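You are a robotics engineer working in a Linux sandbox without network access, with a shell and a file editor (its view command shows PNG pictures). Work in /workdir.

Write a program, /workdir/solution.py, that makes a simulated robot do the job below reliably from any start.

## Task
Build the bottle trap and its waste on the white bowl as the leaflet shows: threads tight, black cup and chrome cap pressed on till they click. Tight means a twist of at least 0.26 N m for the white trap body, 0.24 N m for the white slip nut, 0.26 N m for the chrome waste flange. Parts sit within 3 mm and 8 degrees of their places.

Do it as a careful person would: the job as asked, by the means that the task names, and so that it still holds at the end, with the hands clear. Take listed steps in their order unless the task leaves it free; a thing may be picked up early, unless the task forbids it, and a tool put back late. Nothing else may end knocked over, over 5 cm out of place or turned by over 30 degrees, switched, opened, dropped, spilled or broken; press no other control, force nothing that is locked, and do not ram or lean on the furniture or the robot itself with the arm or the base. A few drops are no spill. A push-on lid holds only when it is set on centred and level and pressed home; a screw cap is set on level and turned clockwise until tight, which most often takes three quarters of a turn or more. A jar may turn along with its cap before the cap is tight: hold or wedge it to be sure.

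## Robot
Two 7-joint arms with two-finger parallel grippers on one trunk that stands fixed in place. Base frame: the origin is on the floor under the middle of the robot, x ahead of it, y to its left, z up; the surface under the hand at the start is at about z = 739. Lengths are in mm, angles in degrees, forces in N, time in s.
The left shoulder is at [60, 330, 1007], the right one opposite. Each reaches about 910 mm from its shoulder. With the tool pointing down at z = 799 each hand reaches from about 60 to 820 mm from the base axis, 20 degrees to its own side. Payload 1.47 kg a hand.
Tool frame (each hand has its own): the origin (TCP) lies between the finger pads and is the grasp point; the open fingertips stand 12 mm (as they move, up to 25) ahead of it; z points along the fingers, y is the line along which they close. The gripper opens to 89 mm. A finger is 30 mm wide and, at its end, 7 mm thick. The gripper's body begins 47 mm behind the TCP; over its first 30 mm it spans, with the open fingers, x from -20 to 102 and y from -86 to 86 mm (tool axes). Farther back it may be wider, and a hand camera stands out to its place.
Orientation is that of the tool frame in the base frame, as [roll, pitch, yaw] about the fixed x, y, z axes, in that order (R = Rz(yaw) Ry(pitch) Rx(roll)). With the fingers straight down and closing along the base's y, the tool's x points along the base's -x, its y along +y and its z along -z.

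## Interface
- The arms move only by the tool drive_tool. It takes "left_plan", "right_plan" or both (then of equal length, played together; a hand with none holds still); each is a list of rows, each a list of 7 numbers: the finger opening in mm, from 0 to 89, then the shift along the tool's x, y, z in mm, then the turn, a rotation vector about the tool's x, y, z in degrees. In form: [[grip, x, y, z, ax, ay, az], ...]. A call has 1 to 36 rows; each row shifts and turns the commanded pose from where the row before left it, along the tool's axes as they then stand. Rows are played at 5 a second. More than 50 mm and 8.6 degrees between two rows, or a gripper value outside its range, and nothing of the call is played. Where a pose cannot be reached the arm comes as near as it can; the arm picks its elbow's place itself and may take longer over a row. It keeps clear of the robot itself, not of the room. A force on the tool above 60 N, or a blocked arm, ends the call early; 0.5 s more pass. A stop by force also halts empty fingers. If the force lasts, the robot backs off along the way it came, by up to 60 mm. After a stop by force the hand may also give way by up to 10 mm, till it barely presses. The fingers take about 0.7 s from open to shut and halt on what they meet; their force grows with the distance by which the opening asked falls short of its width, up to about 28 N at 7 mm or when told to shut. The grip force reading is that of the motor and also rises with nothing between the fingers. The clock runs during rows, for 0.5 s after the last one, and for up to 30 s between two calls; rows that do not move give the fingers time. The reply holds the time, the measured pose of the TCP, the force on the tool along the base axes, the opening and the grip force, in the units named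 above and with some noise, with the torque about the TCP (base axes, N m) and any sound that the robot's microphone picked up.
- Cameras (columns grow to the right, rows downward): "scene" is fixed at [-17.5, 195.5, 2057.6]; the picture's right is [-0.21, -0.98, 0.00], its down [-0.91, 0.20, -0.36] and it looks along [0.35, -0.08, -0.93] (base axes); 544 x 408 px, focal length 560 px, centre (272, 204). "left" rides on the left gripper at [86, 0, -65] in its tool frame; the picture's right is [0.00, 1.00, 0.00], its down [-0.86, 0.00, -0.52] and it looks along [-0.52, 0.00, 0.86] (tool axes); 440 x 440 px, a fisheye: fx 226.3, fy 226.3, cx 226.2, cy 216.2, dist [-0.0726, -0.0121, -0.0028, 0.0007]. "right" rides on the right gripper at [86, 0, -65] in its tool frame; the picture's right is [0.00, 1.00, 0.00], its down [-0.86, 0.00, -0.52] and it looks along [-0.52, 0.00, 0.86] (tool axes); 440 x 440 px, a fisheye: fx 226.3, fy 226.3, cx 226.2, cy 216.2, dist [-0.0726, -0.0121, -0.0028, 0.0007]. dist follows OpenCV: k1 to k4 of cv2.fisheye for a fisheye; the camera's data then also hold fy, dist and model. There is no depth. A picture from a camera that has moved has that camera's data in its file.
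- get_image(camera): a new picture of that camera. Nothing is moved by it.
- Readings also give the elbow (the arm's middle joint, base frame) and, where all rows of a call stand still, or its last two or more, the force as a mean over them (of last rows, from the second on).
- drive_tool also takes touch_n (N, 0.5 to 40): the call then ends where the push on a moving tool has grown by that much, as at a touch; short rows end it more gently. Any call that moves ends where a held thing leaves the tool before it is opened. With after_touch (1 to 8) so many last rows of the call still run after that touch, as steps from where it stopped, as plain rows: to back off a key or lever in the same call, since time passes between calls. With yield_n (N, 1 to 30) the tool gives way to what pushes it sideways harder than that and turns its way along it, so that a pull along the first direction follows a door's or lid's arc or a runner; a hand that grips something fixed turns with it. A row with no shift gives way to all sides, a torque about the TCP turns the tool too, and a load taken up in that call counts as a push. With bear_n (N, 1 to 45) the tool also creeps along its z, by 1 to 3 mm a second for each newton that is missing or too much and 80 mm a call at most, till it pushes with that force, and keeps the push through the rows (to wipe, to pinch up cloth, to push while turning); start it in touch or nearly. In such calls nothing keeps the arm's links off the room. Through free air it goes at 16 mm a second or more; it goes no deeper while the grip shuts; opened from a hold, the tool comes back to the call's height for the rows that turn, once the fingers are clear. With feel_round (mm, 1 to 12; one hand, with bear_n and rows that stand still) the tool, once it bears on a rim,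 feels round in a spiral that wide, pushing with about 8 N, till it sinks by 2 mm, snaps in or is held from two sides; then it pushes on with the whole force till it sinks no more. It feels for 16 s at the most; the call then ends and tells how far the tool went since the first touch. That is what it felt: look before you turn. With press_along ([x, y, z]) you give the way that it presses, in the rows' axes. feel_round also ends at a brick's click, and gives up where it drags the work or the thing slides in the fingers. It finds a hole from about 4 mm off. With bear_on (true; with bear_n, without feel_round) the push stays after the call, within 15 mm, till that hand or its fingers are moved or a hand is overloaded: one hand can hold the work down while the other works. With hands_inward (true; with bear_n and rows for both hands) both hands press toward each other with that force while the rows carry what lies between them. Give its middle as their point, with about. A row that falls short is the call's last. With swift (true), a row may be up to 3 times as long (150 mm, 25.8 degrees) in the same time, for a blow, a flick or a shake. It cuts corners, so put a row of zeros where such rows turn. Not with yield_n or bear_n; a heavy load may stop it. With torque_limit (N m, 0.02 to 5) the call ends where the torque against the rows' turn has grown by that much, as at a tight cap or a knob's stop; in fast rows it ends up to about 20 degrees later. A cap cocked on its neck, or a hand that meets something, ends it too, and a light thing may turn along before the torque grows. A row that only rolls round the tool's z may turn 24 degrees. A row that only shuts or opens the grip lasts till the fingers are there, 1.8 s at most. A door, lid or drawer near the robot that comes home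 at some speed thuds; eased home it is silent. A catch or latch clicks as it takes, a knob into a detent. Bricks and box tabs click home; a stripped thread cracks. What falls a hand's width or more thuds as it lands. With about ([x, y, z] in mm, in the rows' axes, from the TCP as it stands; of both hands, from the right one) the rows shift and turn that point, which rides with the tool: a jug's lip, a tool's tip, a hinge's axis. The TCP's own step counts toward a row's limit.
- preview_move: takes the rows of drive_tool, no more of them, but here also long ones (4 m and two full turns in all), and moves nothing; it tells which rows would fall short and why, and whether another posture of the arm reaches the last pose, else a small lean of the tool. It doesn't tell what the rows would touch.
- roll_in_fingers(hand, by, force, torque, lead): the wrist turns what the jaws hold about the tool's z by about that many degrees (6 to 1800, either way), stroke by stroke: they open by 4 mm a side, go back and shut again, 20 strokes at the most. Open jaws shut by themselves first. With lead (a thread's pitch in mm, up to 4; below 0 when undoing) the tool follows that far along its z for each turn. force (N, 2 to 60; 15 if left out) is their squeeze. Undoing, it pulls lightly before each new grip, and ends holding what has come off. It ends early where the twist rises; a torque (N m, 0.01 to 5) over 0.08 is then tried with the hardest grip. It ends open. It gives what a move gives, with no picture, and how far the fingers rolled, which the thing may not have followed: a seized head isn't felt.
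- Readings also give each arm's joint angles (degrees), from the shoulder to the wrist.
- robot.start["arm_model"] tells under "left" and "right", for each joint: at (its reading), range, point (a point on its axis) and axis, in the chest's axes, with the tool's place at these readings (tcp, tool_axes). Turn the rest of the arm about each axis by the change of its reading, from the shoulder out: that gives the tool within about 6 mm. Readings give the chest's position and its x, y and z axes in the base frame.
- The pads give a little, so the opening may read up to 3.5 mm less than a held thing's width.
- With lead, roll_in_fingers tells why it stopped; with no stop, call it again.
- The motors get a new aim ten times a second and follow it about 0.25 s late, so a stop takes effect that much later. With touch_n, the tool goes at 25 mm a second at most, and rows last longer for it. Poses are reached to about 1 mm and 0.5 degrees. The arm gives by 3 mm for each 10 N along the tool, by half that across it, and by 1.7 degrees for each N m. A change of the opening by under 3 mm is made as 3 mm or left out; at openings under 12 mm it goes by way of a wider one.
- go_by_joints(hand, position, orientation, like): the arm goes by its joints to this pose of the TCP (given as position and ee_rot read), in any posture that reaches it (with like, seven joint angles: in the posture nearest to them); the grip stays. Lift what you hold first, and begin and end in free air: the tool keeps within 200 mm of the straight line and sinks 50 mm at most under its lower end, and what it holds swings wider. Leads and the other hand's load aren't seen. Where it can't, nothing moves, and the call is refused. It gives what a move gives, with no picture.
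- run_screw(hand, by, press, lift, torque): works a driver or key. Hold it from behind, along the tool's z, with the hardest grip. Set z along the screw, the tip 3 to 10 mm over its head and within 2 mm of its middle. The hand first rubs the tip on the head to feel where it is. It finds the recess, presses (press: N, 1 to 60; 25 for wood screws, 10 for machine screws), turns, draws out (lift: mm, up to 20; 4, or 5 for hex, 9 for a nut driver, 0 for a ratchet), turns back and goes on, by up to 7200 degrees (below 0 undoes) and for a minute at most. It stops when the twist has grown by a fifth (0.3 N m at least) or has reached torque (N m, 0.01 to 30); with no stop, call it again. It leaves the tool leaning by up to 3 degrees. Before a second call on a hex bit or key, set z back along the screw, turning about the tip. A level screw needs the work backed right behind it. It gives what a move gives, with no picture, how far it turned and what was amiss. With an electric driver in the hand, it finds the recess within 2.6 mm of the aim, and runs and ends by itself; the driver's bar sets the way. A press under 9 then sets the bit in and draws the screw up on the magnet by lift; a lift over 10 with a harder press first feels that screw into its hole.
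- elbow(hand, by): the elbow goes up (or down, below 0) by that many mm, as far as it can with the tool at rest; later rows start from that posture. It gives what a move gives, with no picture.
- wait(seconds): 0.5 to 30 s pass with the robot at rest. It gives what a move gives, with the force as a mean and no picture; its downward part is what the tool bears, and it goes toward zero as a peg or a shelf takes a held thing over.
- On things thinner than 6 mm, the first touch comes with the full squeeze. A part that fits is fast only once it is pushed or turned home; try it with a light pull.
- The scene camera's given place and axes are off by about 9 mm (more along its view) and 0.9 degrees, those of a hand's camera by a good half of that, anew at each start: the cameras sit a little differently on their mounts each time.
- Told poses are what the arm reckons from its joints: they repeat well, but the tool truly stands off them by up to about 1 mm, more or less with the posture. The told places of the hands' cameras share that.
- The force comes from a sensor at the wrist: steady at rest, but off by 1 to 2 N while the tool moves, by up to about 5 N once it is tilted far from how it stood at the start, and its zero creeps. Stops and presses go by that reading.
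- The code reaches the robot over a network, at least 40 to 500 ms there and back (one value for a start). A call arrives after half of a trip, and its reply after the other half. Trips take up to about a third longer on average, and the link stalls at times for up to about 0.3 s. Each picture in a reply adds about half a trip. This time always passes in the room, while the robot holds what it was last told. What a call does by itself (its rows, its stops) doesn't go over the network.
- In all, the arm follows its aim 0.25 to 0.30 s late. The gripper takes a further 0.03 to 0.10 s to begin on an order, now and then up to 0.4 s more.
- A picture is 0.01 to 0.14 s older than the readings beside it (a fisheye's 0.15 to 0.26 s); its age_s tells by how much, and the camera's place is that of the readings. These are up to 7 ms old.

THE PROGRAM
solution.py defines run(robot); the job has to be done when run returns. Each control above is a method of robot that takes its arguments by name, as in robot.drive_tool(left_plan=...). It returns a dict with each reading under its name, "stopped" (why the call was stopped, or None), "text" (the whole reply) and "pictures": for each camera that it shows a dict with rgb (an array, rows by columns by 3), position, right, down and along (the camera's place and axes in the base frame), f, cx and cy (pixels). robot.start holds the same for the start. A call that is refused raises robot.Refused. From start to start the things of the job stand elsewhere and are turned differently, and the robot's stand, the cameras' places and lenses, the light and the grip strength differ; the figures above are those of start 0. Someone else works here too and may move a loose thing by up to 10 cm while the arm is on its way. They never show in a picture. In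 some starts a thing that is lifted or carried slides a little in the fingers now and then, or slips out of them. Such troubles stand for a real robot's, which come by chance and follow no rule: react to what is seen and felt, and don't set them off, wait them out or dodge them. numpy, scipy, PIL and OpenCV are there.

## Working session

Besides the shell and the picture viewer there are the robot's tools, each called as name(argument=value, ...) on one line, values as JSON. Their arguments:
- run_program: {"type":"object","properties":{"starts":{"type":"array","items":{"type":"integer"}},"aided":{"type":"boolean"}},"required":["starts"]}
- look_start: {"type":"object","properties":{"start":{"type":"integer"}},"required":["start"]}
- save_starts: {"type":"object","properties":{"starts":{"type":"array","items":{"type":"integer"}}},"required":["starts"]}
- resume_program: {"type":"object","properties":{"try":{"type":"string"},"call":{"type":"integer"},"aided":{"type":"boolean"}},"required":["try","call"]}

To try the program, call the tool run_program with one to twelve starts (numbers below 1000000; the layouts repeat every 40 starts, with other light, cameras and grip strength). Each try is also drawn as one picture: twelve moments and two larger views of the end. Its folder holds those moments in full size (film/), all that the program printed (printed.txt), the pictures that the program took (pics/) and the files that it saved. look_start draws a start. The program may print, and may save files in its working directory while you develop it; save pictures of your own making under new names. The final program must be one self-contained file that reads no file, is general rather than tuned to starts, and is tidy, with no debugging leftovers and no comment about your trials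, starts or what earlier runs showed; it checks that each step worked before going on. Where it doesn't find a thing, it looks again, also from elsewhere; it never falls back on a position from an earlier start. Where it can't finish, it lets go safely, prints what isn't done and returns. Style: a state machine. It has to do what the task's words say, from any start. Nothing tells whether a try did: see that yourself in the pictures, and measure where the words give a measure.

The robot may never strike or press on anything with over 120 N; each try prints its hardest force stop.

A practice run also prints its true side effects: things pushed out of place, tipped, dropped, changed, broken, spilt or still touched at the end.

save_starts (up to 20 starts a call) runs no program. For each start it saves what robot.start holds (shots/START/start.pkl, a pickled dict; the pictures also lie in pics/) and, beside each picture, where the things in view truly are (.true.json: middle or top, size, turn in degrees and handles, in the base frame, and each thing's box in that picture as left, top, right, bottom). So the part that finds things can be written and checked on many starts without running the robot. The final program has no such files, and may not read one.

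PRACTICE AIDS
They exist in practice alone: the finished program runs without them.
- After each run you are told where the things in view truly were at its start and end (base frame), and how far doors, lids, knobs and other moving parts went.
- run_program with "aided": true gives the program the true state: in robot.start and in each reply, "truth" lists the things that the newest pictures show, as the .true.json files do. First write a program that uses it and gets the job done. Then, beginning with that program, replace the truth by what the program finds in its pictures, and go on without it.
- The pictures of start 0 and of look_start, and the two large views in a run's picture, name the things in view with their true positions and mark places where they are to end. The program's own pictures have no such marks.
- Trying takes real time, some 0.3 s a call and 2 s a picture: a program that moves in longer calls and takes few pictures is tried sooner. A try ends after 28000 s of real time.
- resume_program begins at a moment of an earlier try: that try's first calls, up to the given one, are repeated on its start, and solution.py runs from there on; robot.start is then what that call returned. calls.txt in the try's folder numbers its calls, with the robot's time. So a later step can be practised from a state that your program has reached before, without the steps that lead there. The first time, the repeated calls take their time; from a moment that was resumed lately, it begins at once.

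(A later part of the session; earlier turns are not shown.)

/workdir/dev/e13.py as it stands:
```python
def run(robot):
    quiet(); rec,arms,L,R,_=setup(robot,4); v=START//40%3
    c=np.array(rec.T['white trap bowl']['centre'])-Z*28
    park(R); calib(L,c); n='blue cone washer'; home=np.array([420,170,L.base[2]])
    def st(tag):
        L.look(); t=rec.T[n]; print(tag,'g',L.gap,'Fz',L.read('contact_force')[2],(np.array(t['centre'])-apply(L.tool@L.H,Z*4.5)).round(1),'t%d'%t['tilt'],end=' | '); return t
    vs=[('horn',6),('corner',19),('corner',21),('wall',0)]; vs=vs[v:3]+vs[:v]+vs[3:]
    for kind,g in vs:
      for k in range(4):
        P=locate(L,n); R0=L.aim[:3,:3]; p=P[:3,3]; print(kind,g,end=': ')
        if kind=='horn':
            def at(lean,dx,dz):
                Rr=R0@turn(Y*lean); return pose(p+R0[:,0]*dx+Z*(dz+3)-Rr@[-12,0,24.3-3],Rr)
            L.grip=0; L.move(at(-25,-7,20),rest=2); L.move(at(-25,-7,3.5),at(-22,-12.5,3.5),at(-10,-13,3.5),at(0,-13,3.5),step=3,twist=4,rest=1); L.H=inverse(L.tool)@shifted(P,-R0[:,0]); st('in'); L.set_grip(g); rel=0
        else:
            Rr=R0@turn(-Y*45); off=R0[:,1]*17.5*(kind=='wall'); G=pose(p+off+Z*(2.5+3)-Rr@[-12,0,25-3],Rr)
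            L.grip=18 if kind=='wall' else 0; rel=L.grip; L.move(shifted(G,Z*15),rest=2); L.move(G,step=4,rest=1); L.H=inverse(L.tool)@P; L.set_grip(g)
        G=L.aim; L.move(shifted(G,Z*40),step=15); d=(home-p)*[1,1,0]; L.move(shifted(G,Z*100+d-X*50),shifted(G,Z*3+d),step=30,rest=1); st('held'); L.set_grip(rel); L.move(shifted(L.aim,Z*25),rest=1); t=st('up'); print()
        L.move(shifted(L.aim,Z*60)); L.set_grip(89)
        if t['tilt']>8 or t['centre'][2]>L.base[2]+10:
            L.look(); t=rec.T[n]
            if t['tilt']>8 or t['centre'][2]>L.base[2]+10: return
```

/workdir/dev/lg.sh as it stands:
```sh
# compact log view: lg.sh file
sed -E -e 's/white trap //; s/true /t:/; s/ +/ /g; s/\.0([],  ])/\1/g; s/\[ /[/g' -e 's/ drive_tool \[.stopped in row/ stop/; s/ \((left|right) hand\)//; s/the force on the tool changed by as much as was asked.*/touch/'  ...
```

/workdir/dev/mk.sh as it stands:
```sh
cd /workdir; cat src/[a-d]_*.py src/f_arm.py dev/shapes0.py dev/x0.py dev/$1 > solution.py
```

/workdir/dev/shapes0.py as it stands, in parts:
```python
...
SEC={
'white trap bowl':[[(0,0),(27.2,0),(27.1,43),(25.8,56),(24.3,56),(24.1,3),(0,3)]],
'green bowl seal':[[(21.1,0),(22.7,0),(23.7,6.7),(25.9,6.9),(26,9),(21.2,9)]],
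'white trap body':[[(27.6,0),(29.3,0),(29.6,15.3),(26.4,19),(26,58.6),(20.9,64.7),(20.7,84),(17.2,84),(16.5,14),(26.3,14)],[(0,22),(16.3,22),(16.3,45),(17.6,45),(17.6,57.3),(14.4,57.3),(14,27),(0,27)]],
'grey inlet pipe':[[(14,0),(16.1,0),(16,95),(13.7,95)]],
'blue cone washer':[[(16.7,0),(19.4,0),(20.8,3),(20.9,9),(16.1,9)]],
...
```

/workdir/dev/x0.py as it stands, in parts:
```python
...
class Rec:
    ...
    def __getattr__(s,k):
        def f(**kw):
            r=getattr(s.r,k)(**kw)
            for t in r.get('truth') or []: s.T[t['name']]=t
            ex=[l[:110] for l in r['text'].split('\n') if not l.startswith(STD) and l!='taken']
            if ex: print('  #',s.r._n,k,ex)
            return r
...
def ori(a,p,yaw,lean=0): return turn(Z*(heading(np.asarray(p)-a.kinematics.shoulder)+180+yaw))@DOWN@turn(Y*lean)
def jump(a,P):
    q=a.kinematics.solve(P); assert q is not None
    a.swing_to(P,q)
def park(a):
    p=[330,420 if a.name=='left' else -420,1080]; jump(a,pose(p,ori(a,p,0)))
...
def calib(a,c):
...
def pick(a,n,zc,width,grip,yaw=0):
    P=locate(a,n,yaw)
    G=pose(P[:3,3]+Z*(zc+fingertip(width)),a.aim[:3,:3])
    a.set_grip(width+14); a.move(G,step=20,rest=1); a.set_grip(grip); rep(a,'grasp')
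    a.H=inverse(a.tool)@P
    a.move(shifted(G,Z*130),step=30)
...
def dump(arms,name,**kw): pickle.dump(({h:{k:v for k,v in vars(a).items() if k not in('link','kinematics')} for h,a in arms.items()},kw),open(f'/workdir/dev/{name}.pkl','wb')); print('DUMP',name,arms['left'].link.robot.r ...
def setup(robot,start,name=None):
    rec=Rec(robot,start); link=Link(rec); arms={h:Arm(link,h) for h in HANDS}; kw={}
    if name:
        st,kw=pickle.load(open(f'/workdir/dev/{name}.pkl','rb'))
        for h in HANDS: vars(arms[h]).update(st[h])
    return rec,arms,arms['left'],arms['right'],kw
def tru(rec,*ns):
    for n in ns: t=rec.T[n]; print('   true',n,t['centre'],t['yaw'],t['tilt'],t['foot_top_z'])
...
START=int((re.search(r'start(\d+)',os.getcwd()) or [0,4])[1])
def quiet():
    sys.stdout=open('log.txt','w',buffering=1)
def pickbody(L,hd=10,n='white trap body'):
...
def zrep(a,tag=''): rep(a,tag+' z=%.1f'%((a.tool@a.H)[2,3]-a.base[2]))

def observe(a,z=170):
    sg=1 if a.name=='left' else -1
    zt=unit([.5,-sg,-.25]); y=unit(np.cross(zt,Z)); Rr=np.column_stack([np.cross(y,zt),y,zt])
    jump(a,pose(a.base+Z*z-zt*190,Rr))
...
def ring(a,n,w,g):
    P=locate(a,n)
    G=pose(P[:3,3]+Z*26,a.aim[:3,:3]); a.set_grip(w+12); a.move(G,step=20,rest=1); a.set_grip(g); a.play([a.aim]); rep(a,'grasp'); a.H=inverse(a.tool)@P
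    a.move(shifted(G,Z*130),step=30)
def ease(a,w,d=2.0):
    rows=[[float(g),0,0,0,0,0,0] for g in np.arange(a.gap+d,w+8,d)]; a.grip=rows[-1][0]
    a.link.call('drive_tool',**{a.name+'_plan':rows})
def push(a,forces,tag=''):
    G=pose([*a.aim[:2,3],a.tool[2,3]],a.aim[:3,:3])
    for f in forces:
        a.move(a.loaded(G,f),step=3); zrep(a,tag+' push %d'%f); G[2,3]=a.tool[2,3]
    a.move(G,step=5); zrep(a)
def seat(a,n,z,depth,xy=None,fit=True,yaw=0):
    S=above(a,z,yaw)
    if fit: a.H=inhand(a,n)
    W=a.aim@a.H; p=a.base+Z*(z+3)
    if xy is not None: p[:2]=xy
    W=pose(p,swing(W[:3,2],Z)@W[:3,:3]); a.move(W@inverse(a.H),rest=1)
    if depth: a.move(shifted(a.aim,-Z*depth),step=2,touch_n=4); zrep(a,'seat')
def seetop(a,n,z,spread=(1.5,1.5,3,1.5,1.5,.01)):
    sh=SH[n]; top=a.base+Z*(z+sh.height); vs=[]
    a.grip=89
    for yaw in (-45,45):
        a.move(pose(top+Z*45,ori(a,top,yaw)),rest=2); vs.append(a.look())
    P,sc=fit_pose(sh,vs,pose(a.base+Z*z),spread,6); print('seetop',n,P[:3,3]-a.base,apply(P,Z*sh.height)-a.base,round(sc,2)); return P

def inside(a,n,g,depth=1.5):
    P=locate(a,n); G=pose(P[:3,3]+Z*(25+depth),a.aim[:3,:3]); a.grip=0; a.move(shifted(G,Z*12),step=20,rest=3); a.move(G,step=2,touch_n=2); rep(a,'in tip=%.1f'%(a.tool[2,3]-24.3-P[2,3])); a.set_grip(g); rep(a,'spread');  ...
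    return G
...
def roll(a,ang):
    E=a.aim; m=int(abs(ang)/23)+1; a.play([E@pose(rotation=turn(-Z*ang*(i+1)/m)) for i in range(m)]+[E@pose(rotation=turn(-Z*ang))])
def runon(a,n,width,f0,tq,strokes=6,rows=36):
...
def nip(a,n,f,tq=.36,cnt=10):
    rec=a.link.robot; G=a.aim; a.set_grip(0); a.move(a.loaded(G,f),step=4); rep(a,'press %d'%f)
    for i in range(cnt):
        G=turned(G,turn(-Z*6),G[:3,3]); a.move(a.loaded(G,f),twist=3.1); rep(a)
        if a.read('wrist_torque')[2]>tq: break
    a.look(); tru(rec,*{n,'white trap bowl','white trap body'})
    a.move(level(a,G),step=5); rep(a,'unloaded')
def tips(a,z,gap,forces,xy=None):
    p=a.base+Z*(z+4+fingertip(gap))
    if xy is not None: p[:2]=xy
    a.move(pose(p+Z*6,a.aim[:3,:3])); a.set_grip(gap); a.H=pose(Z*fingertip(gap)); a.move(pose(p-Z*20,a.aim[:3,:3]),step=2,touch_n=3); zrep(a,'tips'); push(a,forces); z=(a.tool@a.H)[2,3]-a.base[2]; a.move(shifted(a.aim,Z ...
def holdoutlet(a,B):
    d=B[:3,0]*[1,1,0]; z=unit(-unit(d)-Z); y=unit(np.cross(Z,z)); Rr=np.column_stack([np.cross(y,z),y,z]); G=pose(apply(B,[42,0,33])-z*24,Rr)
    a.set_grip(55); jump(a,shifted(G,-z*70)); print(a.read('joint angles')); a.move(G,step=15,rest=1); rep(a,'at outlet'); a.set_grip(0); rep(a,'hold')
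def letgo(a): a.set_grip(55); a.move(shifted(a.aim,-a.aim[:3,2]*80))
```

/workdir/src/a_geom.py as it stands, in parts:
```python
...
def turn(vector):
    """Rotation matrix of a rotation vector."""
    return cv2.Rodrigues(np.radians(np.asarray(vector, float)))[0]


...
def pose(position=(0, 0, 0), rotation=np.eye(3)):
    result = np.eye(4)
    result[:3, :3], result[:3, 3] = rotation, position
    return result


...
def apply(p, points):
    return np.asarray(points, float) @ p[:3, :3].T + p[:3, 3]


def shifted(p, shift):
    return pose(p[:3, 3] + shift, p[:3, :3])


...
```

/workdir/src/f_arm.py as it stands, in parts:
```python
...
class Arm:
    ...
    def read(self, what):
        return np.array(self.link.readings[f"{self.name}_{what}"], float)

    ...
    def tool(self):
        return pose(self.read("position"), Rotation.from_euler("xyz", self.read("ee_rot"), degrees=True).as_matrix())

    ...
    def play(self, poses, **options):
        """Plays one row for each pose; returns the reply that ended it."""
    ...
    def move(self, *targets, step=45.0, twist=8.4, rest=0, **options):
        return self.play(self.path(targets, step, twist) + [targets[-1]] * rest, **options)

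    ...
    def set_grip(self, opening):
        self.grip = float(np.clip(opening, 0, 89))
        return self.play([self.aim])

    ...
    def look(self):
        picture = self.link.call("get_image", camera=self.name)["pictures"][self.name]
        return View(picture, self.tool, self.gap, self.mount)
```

View /workdir/dev/leaf0.png

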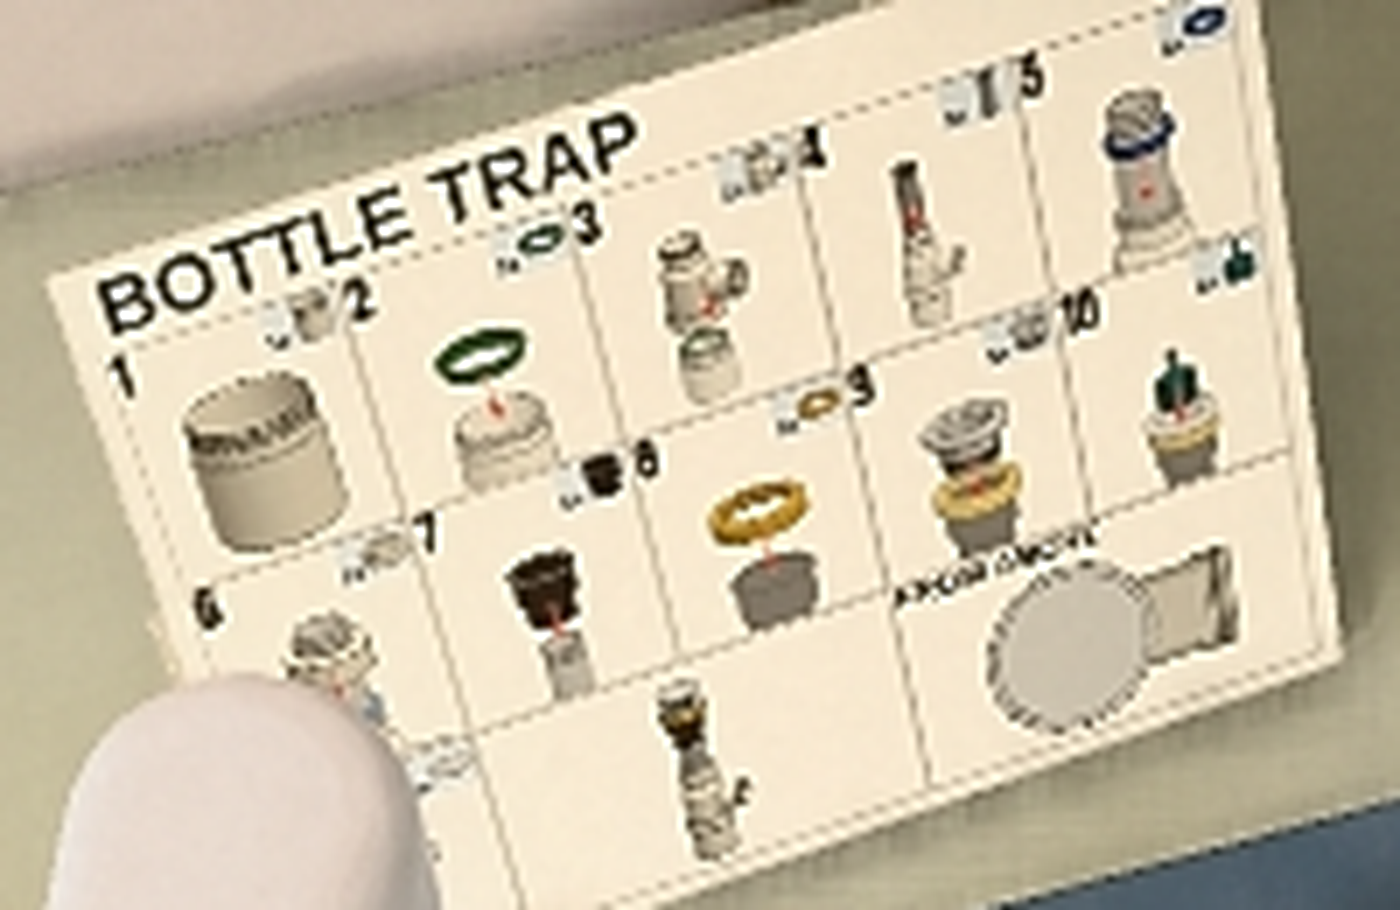

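View /workdir/start0/pics/000_scene.png

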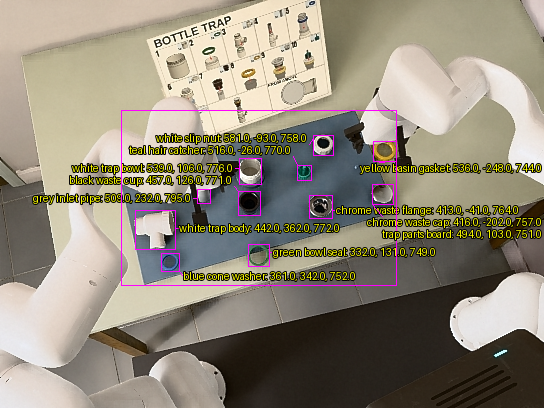

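```bash
cd /workdir; sed -i "s/if not l.startswith(STD) and l!='taken'/if not l.startswith(STD) and l!='taken' and 'stops so far' not in l/" dev/x0.py
python3 - <<'E'
s=open('dev/e13.py').read()
s=s.replace('def run(robot):','def wtest(robot):').replace('at(-25,','at(25,').replace('at(-22,','at(22,').replace('at(-10,','at(10,').replace('turn(-Y*45)','turn(Y*45)').replace("Z*(2.5+3)","Z*(2+3)")
s=s.replace("L.move(shifted(G,Z*15),rest=2)","L.move(shifted(G,Z*40)); L.move(shifted(G,Z*15),step=15,rest=2)")
open('dev/e14.py','w').write(s+'''
def lower(a,d,tag='',step=2,t=3):
    r=a.move(shifted(a.aim,-Z*d),step=step,touch_n=t); zrep(a,tag); return r
def first(rec,arms,L,R,v):
    c=np.array(rec.T['white trap bowl']['centre'])-Z*28
    park(L); calib(R,c); park(R); calib(L,c)
    n='green bowl seal'; G=inside(L,n,19); L.move(shifted(G,Z*130),step=30); seat(L,n,56,10,fit=False); push(L,(10,20)); L.set_grip(0)
    tips(L,64,38,(20,30,40,45)); L.move(shifted(L.aim,Z*80)); L.grip=89
    n='white trap body'; pickbody(L,10)
    lower(L,16,step=1)
    L.set_grip(62); L.move(shifted(L.aim,-L.aim[:3,2]*40),rest=1)
    L.move(shifted(L.aim,Z*60)); top=L.base+Z*136
    jump(L,pose(top+Z*90,ori(L,top,150))); L.move(pose(top+Z*3.5,L.aim[:3,:3]),step=20,rest=1)
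    ang=runon(L,n,41.5,22,.12); roll(L,ang); nip(L,n,48)
    ang=(rec.T[n]['yaw']-90)%360
    if ang>200: L.set_grip(54); roll(L,-200); L.set_grip(0); ang-=360
    L.move(*[L.aim@pose(rotation=turn(Z*ang*k/2)) for k in (1,2)]); L.set_grip(62)
    L.move(shifted(L.aim,Z*60)); jump(L,pose(top+Z*60,ori(L,top,0))); L.look(); tru(rec,n,'white trap bowl'); zb=rec.T[n]['centre'][2]-42-L.base[2]; park(L)
    n='grey inlet pipe'; pick(R,n,75,32,0); R.move(shifted(R.aim,Z*30)); seat(R,n,zb+84,70); push(R,(8,12)); zp=(R.tool@R.H)[2,3]-R.base[2]
    R.set_grip(46); R.move(shifted(R.aim,Z*35)); zp=tips(R,zp+97,16,(10,15,20,25,30,35,40,45,50))-95; P=seetop(R,n,zp); tru(rec,n); R.move(shifted(R.aim,Z*20-Y*150)); observe(R)
    dump(arms,f's_pipe_{START}',P=P,zb=zb,zp=zp); print('=====')
    return P,zb,zp
def run(robot):
    if START<130: return wtest(robot)
    quiet(); rec,arms,L,R,_=setup(robot,4); v=START//40%3
    P,zb,zp=first(rec,arms,L,R,v); xy=apply(P,Z*95)[:2]
    n='blue cone washer'; ring(L,n,42,28); seat(L,n,zp+95-2,0,xy,False); ease(L,42); R.look(); tru(rec,n)
    L.move(shifted(L.aim,Z*40),rest=1); L.look(); tru(rec,n,'grey inlet pipe'); R.move(shifted(R.aim,Z*100-Y*60)); park(L); park(R)
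    n='white slip nut'; pick(R,n,8,49.2,0); seat(R,n,zp+95,0,xy); lower(R,26,'over')
    if (R.tool@R.H)[2,3]-R.base[2]>zp+95-20:
        r=R.play([R.aim]*3,bear_n=6,feel_round=3); zrep(R,'felt')
    lower(R,60,'down',step=4); R.look(); tru(rec,n,'blue cone washer','white trap body'); dump(arms,f's_nut0_{START}',P=P,zb=zb,zp=zp)
    t=rec.T['white trap body']; Rb=turn(Z*t['yaw']); B=pose(L.base+Z*zb,Rb)
    R.set_grip(62); roll(R,140); holdoutlet(L,B)
    ang=runon(R,n,49.2,6,.12); roll(R,ang); nip(R,n,4,.33); R.set_grip(62); R.move(shifted(R.aim,Z*110)); letgo(L); park(L); R.look(); tru(rec,n,'blue cone washer','grey inlet pipe')
    dump(arms,f's_nut_{START}',P=P,zb=zb,zp=zp)
    top=R.base+Z*280; jump(R,pose(top,ori(R,top,0))); P=seetop(R,'grey inlet pipe',zp); xy=apply(P,Z*95)[:2]; R.move(shifted(R.aim,Z*40-Y*150)); observe(L,220)
    n='black waste cup'; pick(R,n,30,51.7,0); seat(R,n,zp+95,25,xy); L.look(); tru(rec,n); push(R,(8,12)); z=(R.tool@R.H)[2,3]-R.base[2]
    R.set_grip(64); R.move(shifted(R.aim,Z*35)); zc=tips(R,z+48,38,(10,15,20,25,30,35,40,45,50))-46; L.look(); P=seetop(R,n,zc); tru(rec,n); xy=apply(P,Z*46)[:2]; R.move(shifted(R.aim,Z*20-Y*150))
    dump(arms,f's_cup_{START}',P=P,zb=zb,zp=zp,zc=zc)
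    n='yellow basin gasket'; G=inside(R,n,19,3); R.move(shifted(G,Z*130),step=30); seat(R,n,zc+46,12,xy,fit=False); L.look(); tru(rec,n); push(R,(10,20)); R.set_grip(0); L.look(); tru(rec,n)
    tips(R,zc+58,42,(10,20,30,40)); L.look(); tru(rec,n); R.move(shifted(R.aim,Z*20-Y*150)); R.grip=89
    dump(arms,f's_gasket_{START}',P=P,zb=zb,zp=zp,zc=zc)
    n='chrome waste flange'; pick(R,n,22,57.6,0); seat(R,n,zc+53,35,xy); L.look(); tru(rec,n)
    L.move(shifted(L.aim,Z*100+Y*60)); R.set_grip(70); roll(R,140); holdoutlet(L,B)
    ang=runon(R,n,57.6,6,.12); tru(rec,'black waste cup'); roll(R,ang); nip(R,n,4,.35); R.set_grip(70); R.move(shifted(R.aim,Z*60)); letgo(L); park(L); R.look(); tru(rec,n,'black waste cup','yellow basin gasket')
    dump(arms,f's_flange_{START}',P=P,zb=zb,zp=zp,zc=zc)
    zf=rec.T[n]['centre'][2]-16-R.base[2]; top=R.base+Z*330; jump(R,pose(top,ori(R,top,0))); P=seetop(R,n,zf); xy=apply(P,Z*32)[:2]; R.move(shifted(R.aim,Z*20-Y*150)); observe(L,240)
    n='teal hair catcher'; pick(R,n,32,8,0); seat(R,n,zf+32,40,xy); L.look(); tru(rec,n); push(R,(6,)); R.set_grip(20); R.move(shifted(R.aim,Z*50)); L.look(); tru(rec,n); zk=rec.T[n]['centre'][2]-22-R.base[2]; P=seetop(R,n,zk); R.move(shifted(R.aim,Z*20-Y*150))
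    dump(arms,f's_catcher_{START}',P=P,zb=zb,zp=zp,zc=zc,zk=zk)
    n='chrome waste cap'; pick(R,n,8,51.7,0); seat(R,n,zk+44,16,xy); L.look(); tru(rec,n); push(R,(6,10)); z=(R.tool@R.H)[2,3]-R.base[2]
    R.set_grip(64); R.move(shifted(R.aim,Z*35)); L.look(); tru(rec,n); tips(R,z+21,0,(10,15,20,25,30,35,40,45)); L.look(); tru(rec,*SEC); R.move(shifted(R.aim,Z*30-Y*150))
''')
E
sh dev/mk.sh e14.py; python3 -c "import solution"
```

```text
(no output)
```

run_program(starts=[44,84,124,164,204,244], aided=true)

```text
start 44: the program ran to its end; ended at 378 s after 285 calls; force stops 0; side effects: none; picture: runs/018_start44/film.png
truly, at the start (base frame, mm): green bowl seal middle [615.0, 60.0, 756.0], turned 135.0 degrees; grey inlet pipe middle [547.0, -109.0, 799.0], turned -69.0 degrees; blue cone washer middle [371.0, 266.0, 756.0], turned -57.0 degrees; yellow basin gasket middle [373.0, -126.0, 757.0], turned 146.0 degrees; teal hair catcher middle [392.0, -222.0, 773.0], turned -165.0 degrees; white trap body middle [544.0, 231.0, 776.0], turned -42.0 degrees; white slip nut middle [348.0, -42.0, 761.0], turned -105.0 degrees; black waste cup middle [568.0, -322.0, 774.0], turned 61.0 degrees; chrome waste flange middle [464.0, -309.0, 767.0], turned -160.0 degrees; chrome waste cap middle [493.0, -206.0, 761.0], turned 85.0 degrees; white trap bowl middle [532.0, -13.0, 779.0], turned -89.0 degrees; trap parts board middle [487.0, -13.0, 755.0], turned -89.0 degrees
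truly, at the end (base frame, mm): green bowl seal middle [615.0, 60.0, 756.0], turned 135.0 degrees; grey inlet pipe middle [547.0, -109.0, 799.0], turned -69.0 degrees; blue cone washer middle [419.0, 170.0, 756.0], turned -33.0 degrees; yellow basin gasket middle [373.0, -126.0, 757.0], turned 146.0 degrees; teal hair catcher middle [392.0, -222.0, 773.0], turned -165.0 degrees; white trap body middle [544.0, 231.0, 776.0], turned -42.0 degrees; white slip nut middle [348.0, -42.0, 761.0], turned -105.0 degrees; black waste cup middle [568.0, -322.0, 774.0], turned 61.0 degrees; chrome waste flange middle [464.0, -309.0, 767.0], turned -160.0 degrees; chrome waste cap middle [493.0, -206.0, 761.0], turned 85.0 degrees; trap parts board middle [487.0, -13.0, 755.0], turned -89.0 degrees; white trap bowl middle [532.0, -13.0, 779.0], turned -89.0 degrees; trap leaflet middle [787.0, -21.0, 875.0], turned -88.0 degrees

start 84: the program ran to its end; ended at 198 s after 152 calls; force stops 0; side effects: tr washer is still touched; picture: runs/018_start84/film.png
truly, at the start (base frame, mm): green bowl seal middle [615.0, 60.0, 756.0], turned 135.0 degrees; grey inlet pipe middle [547.0, -109.0, 799.0], turned -69.0 degrees; blue cone washer middle [371.0, 266.0, 756.0], turned -57.0 degrees; yellow basin gasket middle [373.0, -126.0, 757.0], turned 146.0 degrees; teal hair catcher middle [392.0, -222.0, 773.0], turned -165.0 degrees; white trap body middle [543.0, 230.0, 776.0], turned -42.0 degrees; white slip nut middle [348.0, -42.0, 761.0], turned -105.0 degrees; black waste cup middle [568.0, -322.0, 774.0], turned 61.0 degrees; chrome waste flange middle [464.0, -309.0, 767.0], turned -160.0 degrees; chrome waste cap middle [493.0, -206.0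, 761.0], turned 85.0 degrees; white trap bowl middle [532.0, -13.0, 779.0], turned -89.0 degrees; trap parts board middle [487.0, -13.0, 755.0], turned -89.0 degrees; trap leaflet middle [787.0, -21.0, 875.0], turned -88.0 degrees
truly, at the end (base frame, mm): green bowl seal middle [615.0, 60.0, 756.0], turned 135.0 degrees; grey inlet pipe middle [547.0, -109.0, 799.0], turned -69.0 degrees; blue cone washer middle [438.0, 215.0, 852.0], turned -56.0 degrees; yellow basin gasket middle [373.0, -126.0, 757.0], turned 146.0 degrees; teal hair catcher middle [392.0, -222.0, 773.0], turned -165.0 degrees; white trap body middle [543.0, 230.0, 776.0], turned -42.0 degrees; white slip nut middle [348.0, -42.0, 761.0], turned -105.0 degrees; black waste cup middle [568.0, -322.0, 774.0], turned 61.0 degrees; chrome waste flange middle [464.0, -309.0, 767.0], turned -160.0 degrees; chrome waste cap middle [493.0, -206.0, 761.0], turned 85.0 degrees; trap parts board middle [487.0, -13.0, 755.0], turned -89.0 degrees; white trap bowl middle [532.0, -13.0, 779.0], turned -89.0 degrees; trap leaflet middle [787.0, -21.0, 875.0], turned -88.0 degrees

start 124: the program ran to its end; ended at 368 s after 285 calls; force stops 0; side effects: none; picture: runs/018_start124/film.png
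truly, at the start (base frame, mm): green bowl seal middle [615.0, 60.0, 756.0], turned 135.0 degrees; grey inlet pipe middle [547.0, -109.0, 799.0], turned -69.0 degrees; blue cone washer middle [371.0, 266.0, 756.0], turned -57.0 degrees; yellow basin gasket middle [373.0, -126.0, 757.0], turned 146.0 degrees; teal hair catcher middle [392.0, -222.0, 773.0], turned -165.0 degrees; white trap body middle [543.0, 230.0, 776.0], turned -42.0 degrees; white slip nut middle [348.0, -42.0, 761.0], turned -105.0 degrees; black waste cup middle [568.0, -322.0, 774.0], turned 61.0 degrees; chrome waste flange middle [464.0, -309.0, 767.0], turned -160.0 degrees; chrome waste cap middle [493.0, -206.0, 761.0], turned 85.0 degrees; white trap bowl middle [532.0, -13.0, 779.0], turned -89.0 degrees; trap parts board middle [487.0, -13.0, 755.0], turned -89.0 degrees; trap leaflet middle [787.0, -21.0, 875.0], turned -88.0 degrees
truly, at the end (base frame, mm): green bowl seal middle [615.0, 60.0, 756.0], turned 135.0 degrees; grey inlet pipe middle [547.0, -109.0, 799.0], turned -69.0 degrees; blue cone washer middle [420.0, 171.0, 756.0], turned -53.0 degrees; yellow basin gasket middle [373.0, -126.0, 757.0], turned 146.0 degrees; teal hair catcher middle [392.0, -222.0, 773.0], turned -165.0 degrees; white trap body middle [543.0, 230.0, 776.0], turned -42.0 degrees; white slip nut middle [348.0, -42.0, 761.0], turned -105.0 degrees; black waste cup middle [568.0, -322.0, 774.0], turned 61.0 degrees; chrome waste flange middle [464.0, -309.0, 767.0], turned -160.0 degrees; chrome waste cap middle [493.0, -206.0, 761.0], turned 85.0 degrees; trap parts board middle [487.0, -13.0, 755.0], turned -89.0 degrees; white trap bowl middle [532.0, -13.0, 779.0], turned -89.0 degrees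; trap leaflet middle [787.0, -21.0, 875.0], turned -88.0 degrees

start 164: the program ran to its end; ended at 724 s after 448 calls; force stops 0; side effects: none; picture: runs/018_start164/film.png
truly, at the start (base frame, mm): green bowl seal middle [615.0, 60.0, 756.0], turned 135.0 degrees; grey inlet pipe middle [547.0, -109.0, 799.0], turned -69.0 degrees; blue cone washer middle [371.0, 266.0, 756.0], turned -57.0 degrees; yellow basin gasket middle [373.0, -126.0, 757.0], turned 146.0 degrees; teal hair catcher middle [392.0, -222.0, 773.0], turned -165.0 degrees; white trap body middle [544.0, 228.0, 776.0], turned -43.0 degrees; white slip nut middle [348.0, -42.0, 761.0], turned -105.0 degrees; black waste cup middle [568.0, -322.0, 774.0], turned 61.0 degrees; chrome waste flange middle [464.0, -309.0, 767.0], turned -160.0 degrees; chrome waste cap middle [493.0, -206.0, 761.0], turned 85.0 degrees; white trap bowl middle [532.0, -13.0, 779.0], turned -89.0 degrees; trap parts board middle [487.0, -13.0, 755.0], turned -89.0 degrees
truly, at the end (base frame, mm): grey inlet pipe middle [532.0, -13.0, 897.0], turned 162.0 degrees; yellow basin gasket middle [532.0, -13.0, 974.0], turned 26.0 degrees; teal hair catcher middle [532.0, -14.0, 979.0], turned -148.0 degrees; white trap body middle [532.0, 0.0, 837.0], turned 91.0 degrees; white slip nut middle [532.0, -13.0, 887.0], turned 178.0 degrees; black waste cup middle [532.0, -13.0, 949.0], turned -9.0 degrees; chrome waste flange middle [532.0, -13.0, 970.0], turned -118.0 degrees; chrome waste cap middle [532.0, -14.0, 1000.0], turned 105.0 degrees; white trap bowl middle [532.0, -13.0, 779.0], turned -48.0 degrees; trap parts board middle [487.0, -14.0, 755.0], turned -89.0 degrees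; trap leaflet middle [787.0, -21.0, 875.0], turned -88.0 degrees

start 204: the program ran to its end; ended at 797 s after 426 calls; force stops 0; side effects: none; picture: runs/018_start204/film.png
truly, at the start (base frame, mm): green bowl seal middle [615.0, 60.0, 756.0], turned 135.0 degrees; grey inlet pipe middle [547.0, -109.0, 799.0], turned -69.0 degrees; blue cone washer middle [371.0, 266.0, 756.0], turned -57.0 degrees; yellow basin gasket middle [373.0, -126.0, 757.0], turned 146.0 degrees; teal hair catcher middle [392.0, -222.0, 773.0], turned -165.0 degrees; white trap body middle [543.0, 230.0, 776.0], turned -42.0 degrees; white slip nut middle [348.0, -42.0, 761.0], turned -105.0 degrees; black waste cup middle [568.0, -322.0, 774.0], turned 61.0 degrees; chrome waste flange middle [464.0, -309.0, 767.0], turned -160.0 degrees; chrome waste cap middle [493.0, -206.0, 761.0], turned 85.0 degrees; white trap bowl middle [532.0, -13.0, 779.0], turned -89.0 degrees; trap parts board middle [487.0, -13.0, 755.0], turned -89.0 degrees; trap leaflet middle [787.0, -21.0, 875.0], turned -88.0 degrees
truly, at the end (base frame, mm): grey inlet pipe middle [532.0, -12.0, 897.0], turned -93.0 degrees; yellow basin gasket middle [532.0, -13.0, 974.0], turned 93.0 degrees; teal hair catcher middle [532.0, -12.0, 983.0], turned -150.0 degrees; white trap body middle [530.0, 1.0, 837.0], turned 98.0 degrees; white slip nut middle [532.0, -12.0, 879.0], turned -146.0 degrees; black waste cup middle [532.0, -12.0, 949.0], turned 52.0 degrees; chrome waste flange middle [532.0, -12.0, 974.0], turned 0.0 degrees; chrome waste cap middle [532.0, -12.0, 1005.0], turned 103.0 degrees; white trap bowl middle [532.0, -12.0, 779.0], turned -45.0 degrees; trap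 parts board middle [487.0, -14.0, 755.0], turned -89.0 degrees; trap leaflet middle [787.0, -21.0, 875.0], turned -88.0 degrees

start 244: the program ran to its end; ended at 765 s after 470 calls; force stops 0; side effects: none; picture: runs/018_start244/film.png
truly, at the start (base frame, mm): green bowl seal middle [615.0, 60.0, 756.0], turned 135.0 degrees; grey inlet pipe middle [547.0, -109.0, 799.0], turned -69.0 degrees; blue cone washer middle [371.0, 266.0, 756.0], turned -57.0 degrees; yellow basin gasket middle [373.0, -126.0, 757.0], turned 146.0 degrees; teal hair catcher middle [392.0, -222.0, 773.0], turned -165.0 degrees; white trap body middle [545.0, 229.0, 776.0], turned -44.0 degrees; white slip nut middle [348.0, -42.0, 761.0], turned -105.0 degrees; black waste cup middle [568.0, -322.0, 774.0], turned 61.0 degrees; chrome waste flange middle [464.0, -309.0, 767.0], turned -160.0 degrees; chrome waste cap middle [493.0, -206.0, 761.0], turned 85.0 degrees; white trap bowl middle [532.0, -13.0, 779.0], turned -89.0 degrees; trap parts board middle [487.0, -13.0, 755.0], turned -89.0 degrees; trap leaflet middle [787.0, -21.0, 875.0], turned -88.0 degrees
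truly, at the end (base frame, mm): grey inlet pipe middle [531.0, -13.0, 897.0], turned -7.0 degrees; blue cone washer middle [373.0, 267.0, 756.0], turned -56.0 degrees; yellow basin gasket middle [531.0, -13.0, 974.0], turned -167.0 degrees; teal hair catcher middle [531.0, -13.0, 982.0], turned -149.0 degrees; white trap body middle [531.0, 1.0, 838.0], turned 90.0 degrees; white slip nut middle [531.0, -12.0, 880.0], turned -113.0 degrees; black waste cup middle [531.0, -13.0, 949.0], turned 143.0 degrees; chrome waste flange middle [531.0, -13.0, 973.0], turned -115.0 degrees; chrome waste cap middle [531.0, -13.0, 1004.0], turned 103.0 degrees; white trap bowl middle [531.0, -12.0, 779.0], turned -97.0 degrees; trap parts board middle [487.0, -13.0, 755.0], turned -89.0 degrees; trap leaflet middle [787.0, -21.0, 875.0], turned -88.0 degrees
```

```bash
cd /workdir; for s in 44 84 124; do echo == $s; sh dev/lg.sh runs/018_start$s/log.txt 170 | head -40; done
```

```text
== 44
corner 19: held g 18.4 Fz -0.4 [-0.5 -0.1 -0.6] t0 | up g 0 Fz -0.3 [-0.1 -0.4 -27.6] t0 | 
corner 19: held g 18.4 Fz -0.1 [-1.1 -0.1 -0.3] t0 | up g 0 Fz -0.6 [-1.2 1.3 -28.8] t0 | 
corner 19: held g 18.4 Fz -0.5 [-0.7 0.2 -0.4] t1 | up g 0 Fz -0.5 [-1.4 0. -28.1] t0 | 
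corner 19: held g 18.4 Fz -0.5 [-0.9 0.1 0.5] t1 | up g 0 Fz -0.4 [-1.8 -0.3 -27.7] t0 | 
corner 21: held g 20.4 Fz -0.6 [-0.6 0.1 -0.2] t1 | up g 0 Fz -0.7 [-1.7 -0.7 -27.5] t0 | 
corner 21: held g 20.4 Fz -0.4 [-0.4 0.4 -0.6] t1 | up g 0 Fz -0.3 [-0.8 -0. -28.2] t0 | 
corner 21: held g 20.4 Fz -0.4 [-0.7 0.6 0.1] t2 | up g 0 Fz -0.4 [-1.6 -0.2 -28. ] t0 | 
corner 21: # 144 stop 3: the arm was blocked (arm near the robot's body); the commanded pose is now the m"]
held g 20.7 Fz 0 [-5.8 -2.4 -69.1] t0 | up g 0 Fz -0.2 [-6.1 -2.7 -93.8] t0 | 
horn 6: in g 0 Fz 8.1 [1.3 -0.8 4.7] t19 | held g 6.1 Fz 6.7 [-10.3 -5.4 -1. ] t0 | # 164 stop 2: the held thing left the tool; the commanded pose is now the measured one
up g 0 Fz 0.2 [-9.8 -4.9 -23.2] t0 | 
horn 6: in g 0 Fz 0.4 [-0.1 0.2 -0.1] t0 | held g 4.8 Fz 0.4 [0.2 0.2 -0.2] t0 | up g 0 Fz 0.3 [0.5 -0.6 -28.3] t0 | 
horn 6: in g 0 Fz 9.5 [2.5 -1.1 5.6] t19 | held g 6.1 Fz 9.4 [3.1 -0.1 -0.6] t0 | # 198 stop 2: the held thing left the tool; the commanded pose is now the measured one']
up g 0 Fz 0.4 [2.1 -0.2 -22.3] t0 | 
horn 6: in g 0 Fz 0.4 [-0.1 0.7 -0.3] t0 | held g 4.8 Fz 0.6 [-0.2 0.2 -0.3] t0 | up g 0 Fz 0.3 [-0.1 0.5 -28.8] t0 | 
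wall 0: held g 5.4 Fz 0 [0.2 1.2 1.2] t4 | up g 18 Fz -0.1 [-0.4 1.4 -28.7] t0 | 
wall 0: held g 5.1 Fz 0.1 [-1.2 1.9 0.2] t5 | up g 18 Fz -0.3 [-1.1 0.7 -28. ] t0 | 
wall 0: held g 5.4 Fz 0 [-0.6 1.2 0.6] t3 | up g 18 Fz 0.3 [-0.8 -0.2 -28.2] t0 | 
wall 0: held g 5.4 Fz 0.2 [-1.1 0.9 0.7] t2 | up g 18 Fz 0 [-1.2 -0.5 -28.7] t0 | 
== 84
corner 21: held g 20.4 Fz 0 [-1.4 -0.3 -0.8] t0 | up g 0 Fz 0 [-0.9 -0. -27.9] t0 | 
corner 21: held g 20.4 Fz 0.1 [-1.4 1.2 0.6] t2 | up g 0 Fz -0.1 [-1.9 1.1 -28.3] t0 | 
corner 21: held g 20.4 Fz 0.5 [-1.4 1.3 0.2] t1 | up g 0 Fz 0.2 [-2.3 1. -28.1] t0 | 
corner 21: held g 20.4 Fz 0.2 [-1. 0.9 -0.4] t1 | up g 0 Fz 0.1 [-2.4 0.9 -28.5] t0 | 
horn 6: in g 0 Fz -0.1 [-1.8 0.3 -0.1] t0 | held g 0 Fz -0.1 [-1.7 1. -0.3] t0 | up g 0 Fz -0.5 [-1.6 1.2 -1.1] t0 | 
 # 99 drive_tool ['heard: thud']
horn 6: in g 0 Fz 1.4 [-1.1 0.4 1.5] t8 | held g 6.3 Fz 0 [-1.4 -0.3 0.6] t5 | up g 0 Fz -0.3 [-1.3 0.6 1.3] t8 | 
horn 6: in g 0 Fz -0.4 [-0.4 0.5 -0.2] t2 | held g 5.1 Fz -0.1 [-0.9 0.4 -1. ] t0 | up g 0 Fz -0.3 [-0.6 0.4 -28.2] t0 | 
horn 6: in g 0 Fz 2.6 [-1.4 -0.1 1.6] t9 | held g 4.8 Fz 0 [-1. -0.6 2.7] t7 | up g 0 Fz -0.2 [-1.2 -0.3 2. ] t6 | 
== 124
horn 6: in g 0 Fz 10.5 [2.5 -0.8 5.6] t20 | held g 5.9 Fz 0 [-45.7 96. 3.3] t0 | up g 0 Fz -0.2 [-45.6 96. -22. ] t0 | 
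horn 6: in g 0 Fz 0.1 [1.1 0.3 0.5] t0 | held g 4.9 Fz 0.3 [0.9 0.1 -0.4] t0 | up g 0 Fz -0.1 [0.4 0.8 -27.6] t0 | 
horn 6: in g 0 Fz 0 [0.1 0.1 1.8] t1 | held g 5.2 Fz 0 [0.5 -0.1 0.8] t1 | up g 0 Fz 0 [0.3 0.8 -27.6] t0 | 
horn 6: in g 0 Fz 0.1 [0.1 -0.2 2.6] t7 | held g 4.9 Fz 0.2 [1. -0.4 0.6] t0 | up g 0 Fz 0.2 [-0.1 0.4 -28. ] t0 | 
corner 19: held g 18.5 Fz -0.3 [-0.8 1.4 -0.5] t0 | up g 0 Fz -0.2 [-1.1 0.6 -27.2] t0 | 
corner 19: held g 18.5 Fz -0.1 [0. -0.2 0.7] t0 | up g 0 Fz -0.1 [-1. 1.1 -27.4] t0 | 
corner 19: held g 18.5 Fz -0.3 [0.8 -0.1 1.5] t1 | up g 0 Fz -0.3 [0.5 -0.2 -27. ] t0 | 
corner 19: held g 18.5 Fz -0.2 [-0. -0.5 1.6] t3 | up g 0 Fz -0.4 [-0.1 -0.3 -27.5] t0 | 
corner 21: held g 20.3 Fz -0.3 [-0.4 0.3 1. ] t2 | up g 0 Fz -0.2 [0.2 -0.1 -26.9] t0 | 
corner 21: held g 20.3 Fz -0.1 [-0.8 1.2 -0.3] t1 | up g 0 Fz -0.2 [-0.7 0.6 -27.6] t0 | 
corner 21: # 195 stop 3: the arm was blocked (arm near the robot's body); the commanded pose is now the m"]
held g 20.6 Fz 0.1 [3.6 -6.2 -61.2] t0 | up g 0 Fz -0.5 [3.4 -6. -87.1] t0 | 
corner 21: held g 20.3 Fz -0.2 [-0.5 1. -0.3] t1 | up g 0 Fz -0.4 [-0.9 0.5 -27.4] t0 | 
wall 0: held g 5.9 Fz -0.2 [0. 0.4 1.7] t4 | up g 17.8 Fz -0.9 [0. 0.8 -27.1] t0 | 
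wall 0: held g 5.9 Fz -0.4 [-0. 0.6 2.7] t6 | up g 17.8 Fz -0.4 [0.2 0.2 -27.2] t0 | 
wall 0: held g 5.6 Fz -0.4 [0.7 0.6 2.2] t3 | up g 17.8 Fz -0.4 [0.5 0.2 -27.1] t0 | 
wall 0: held g 5.9 Fz -0.1 [-0.6 1. 2.3] t4 | up g 17.8 Fz -0.3 [-0.4 0.7 -26.9] t0 | 
```

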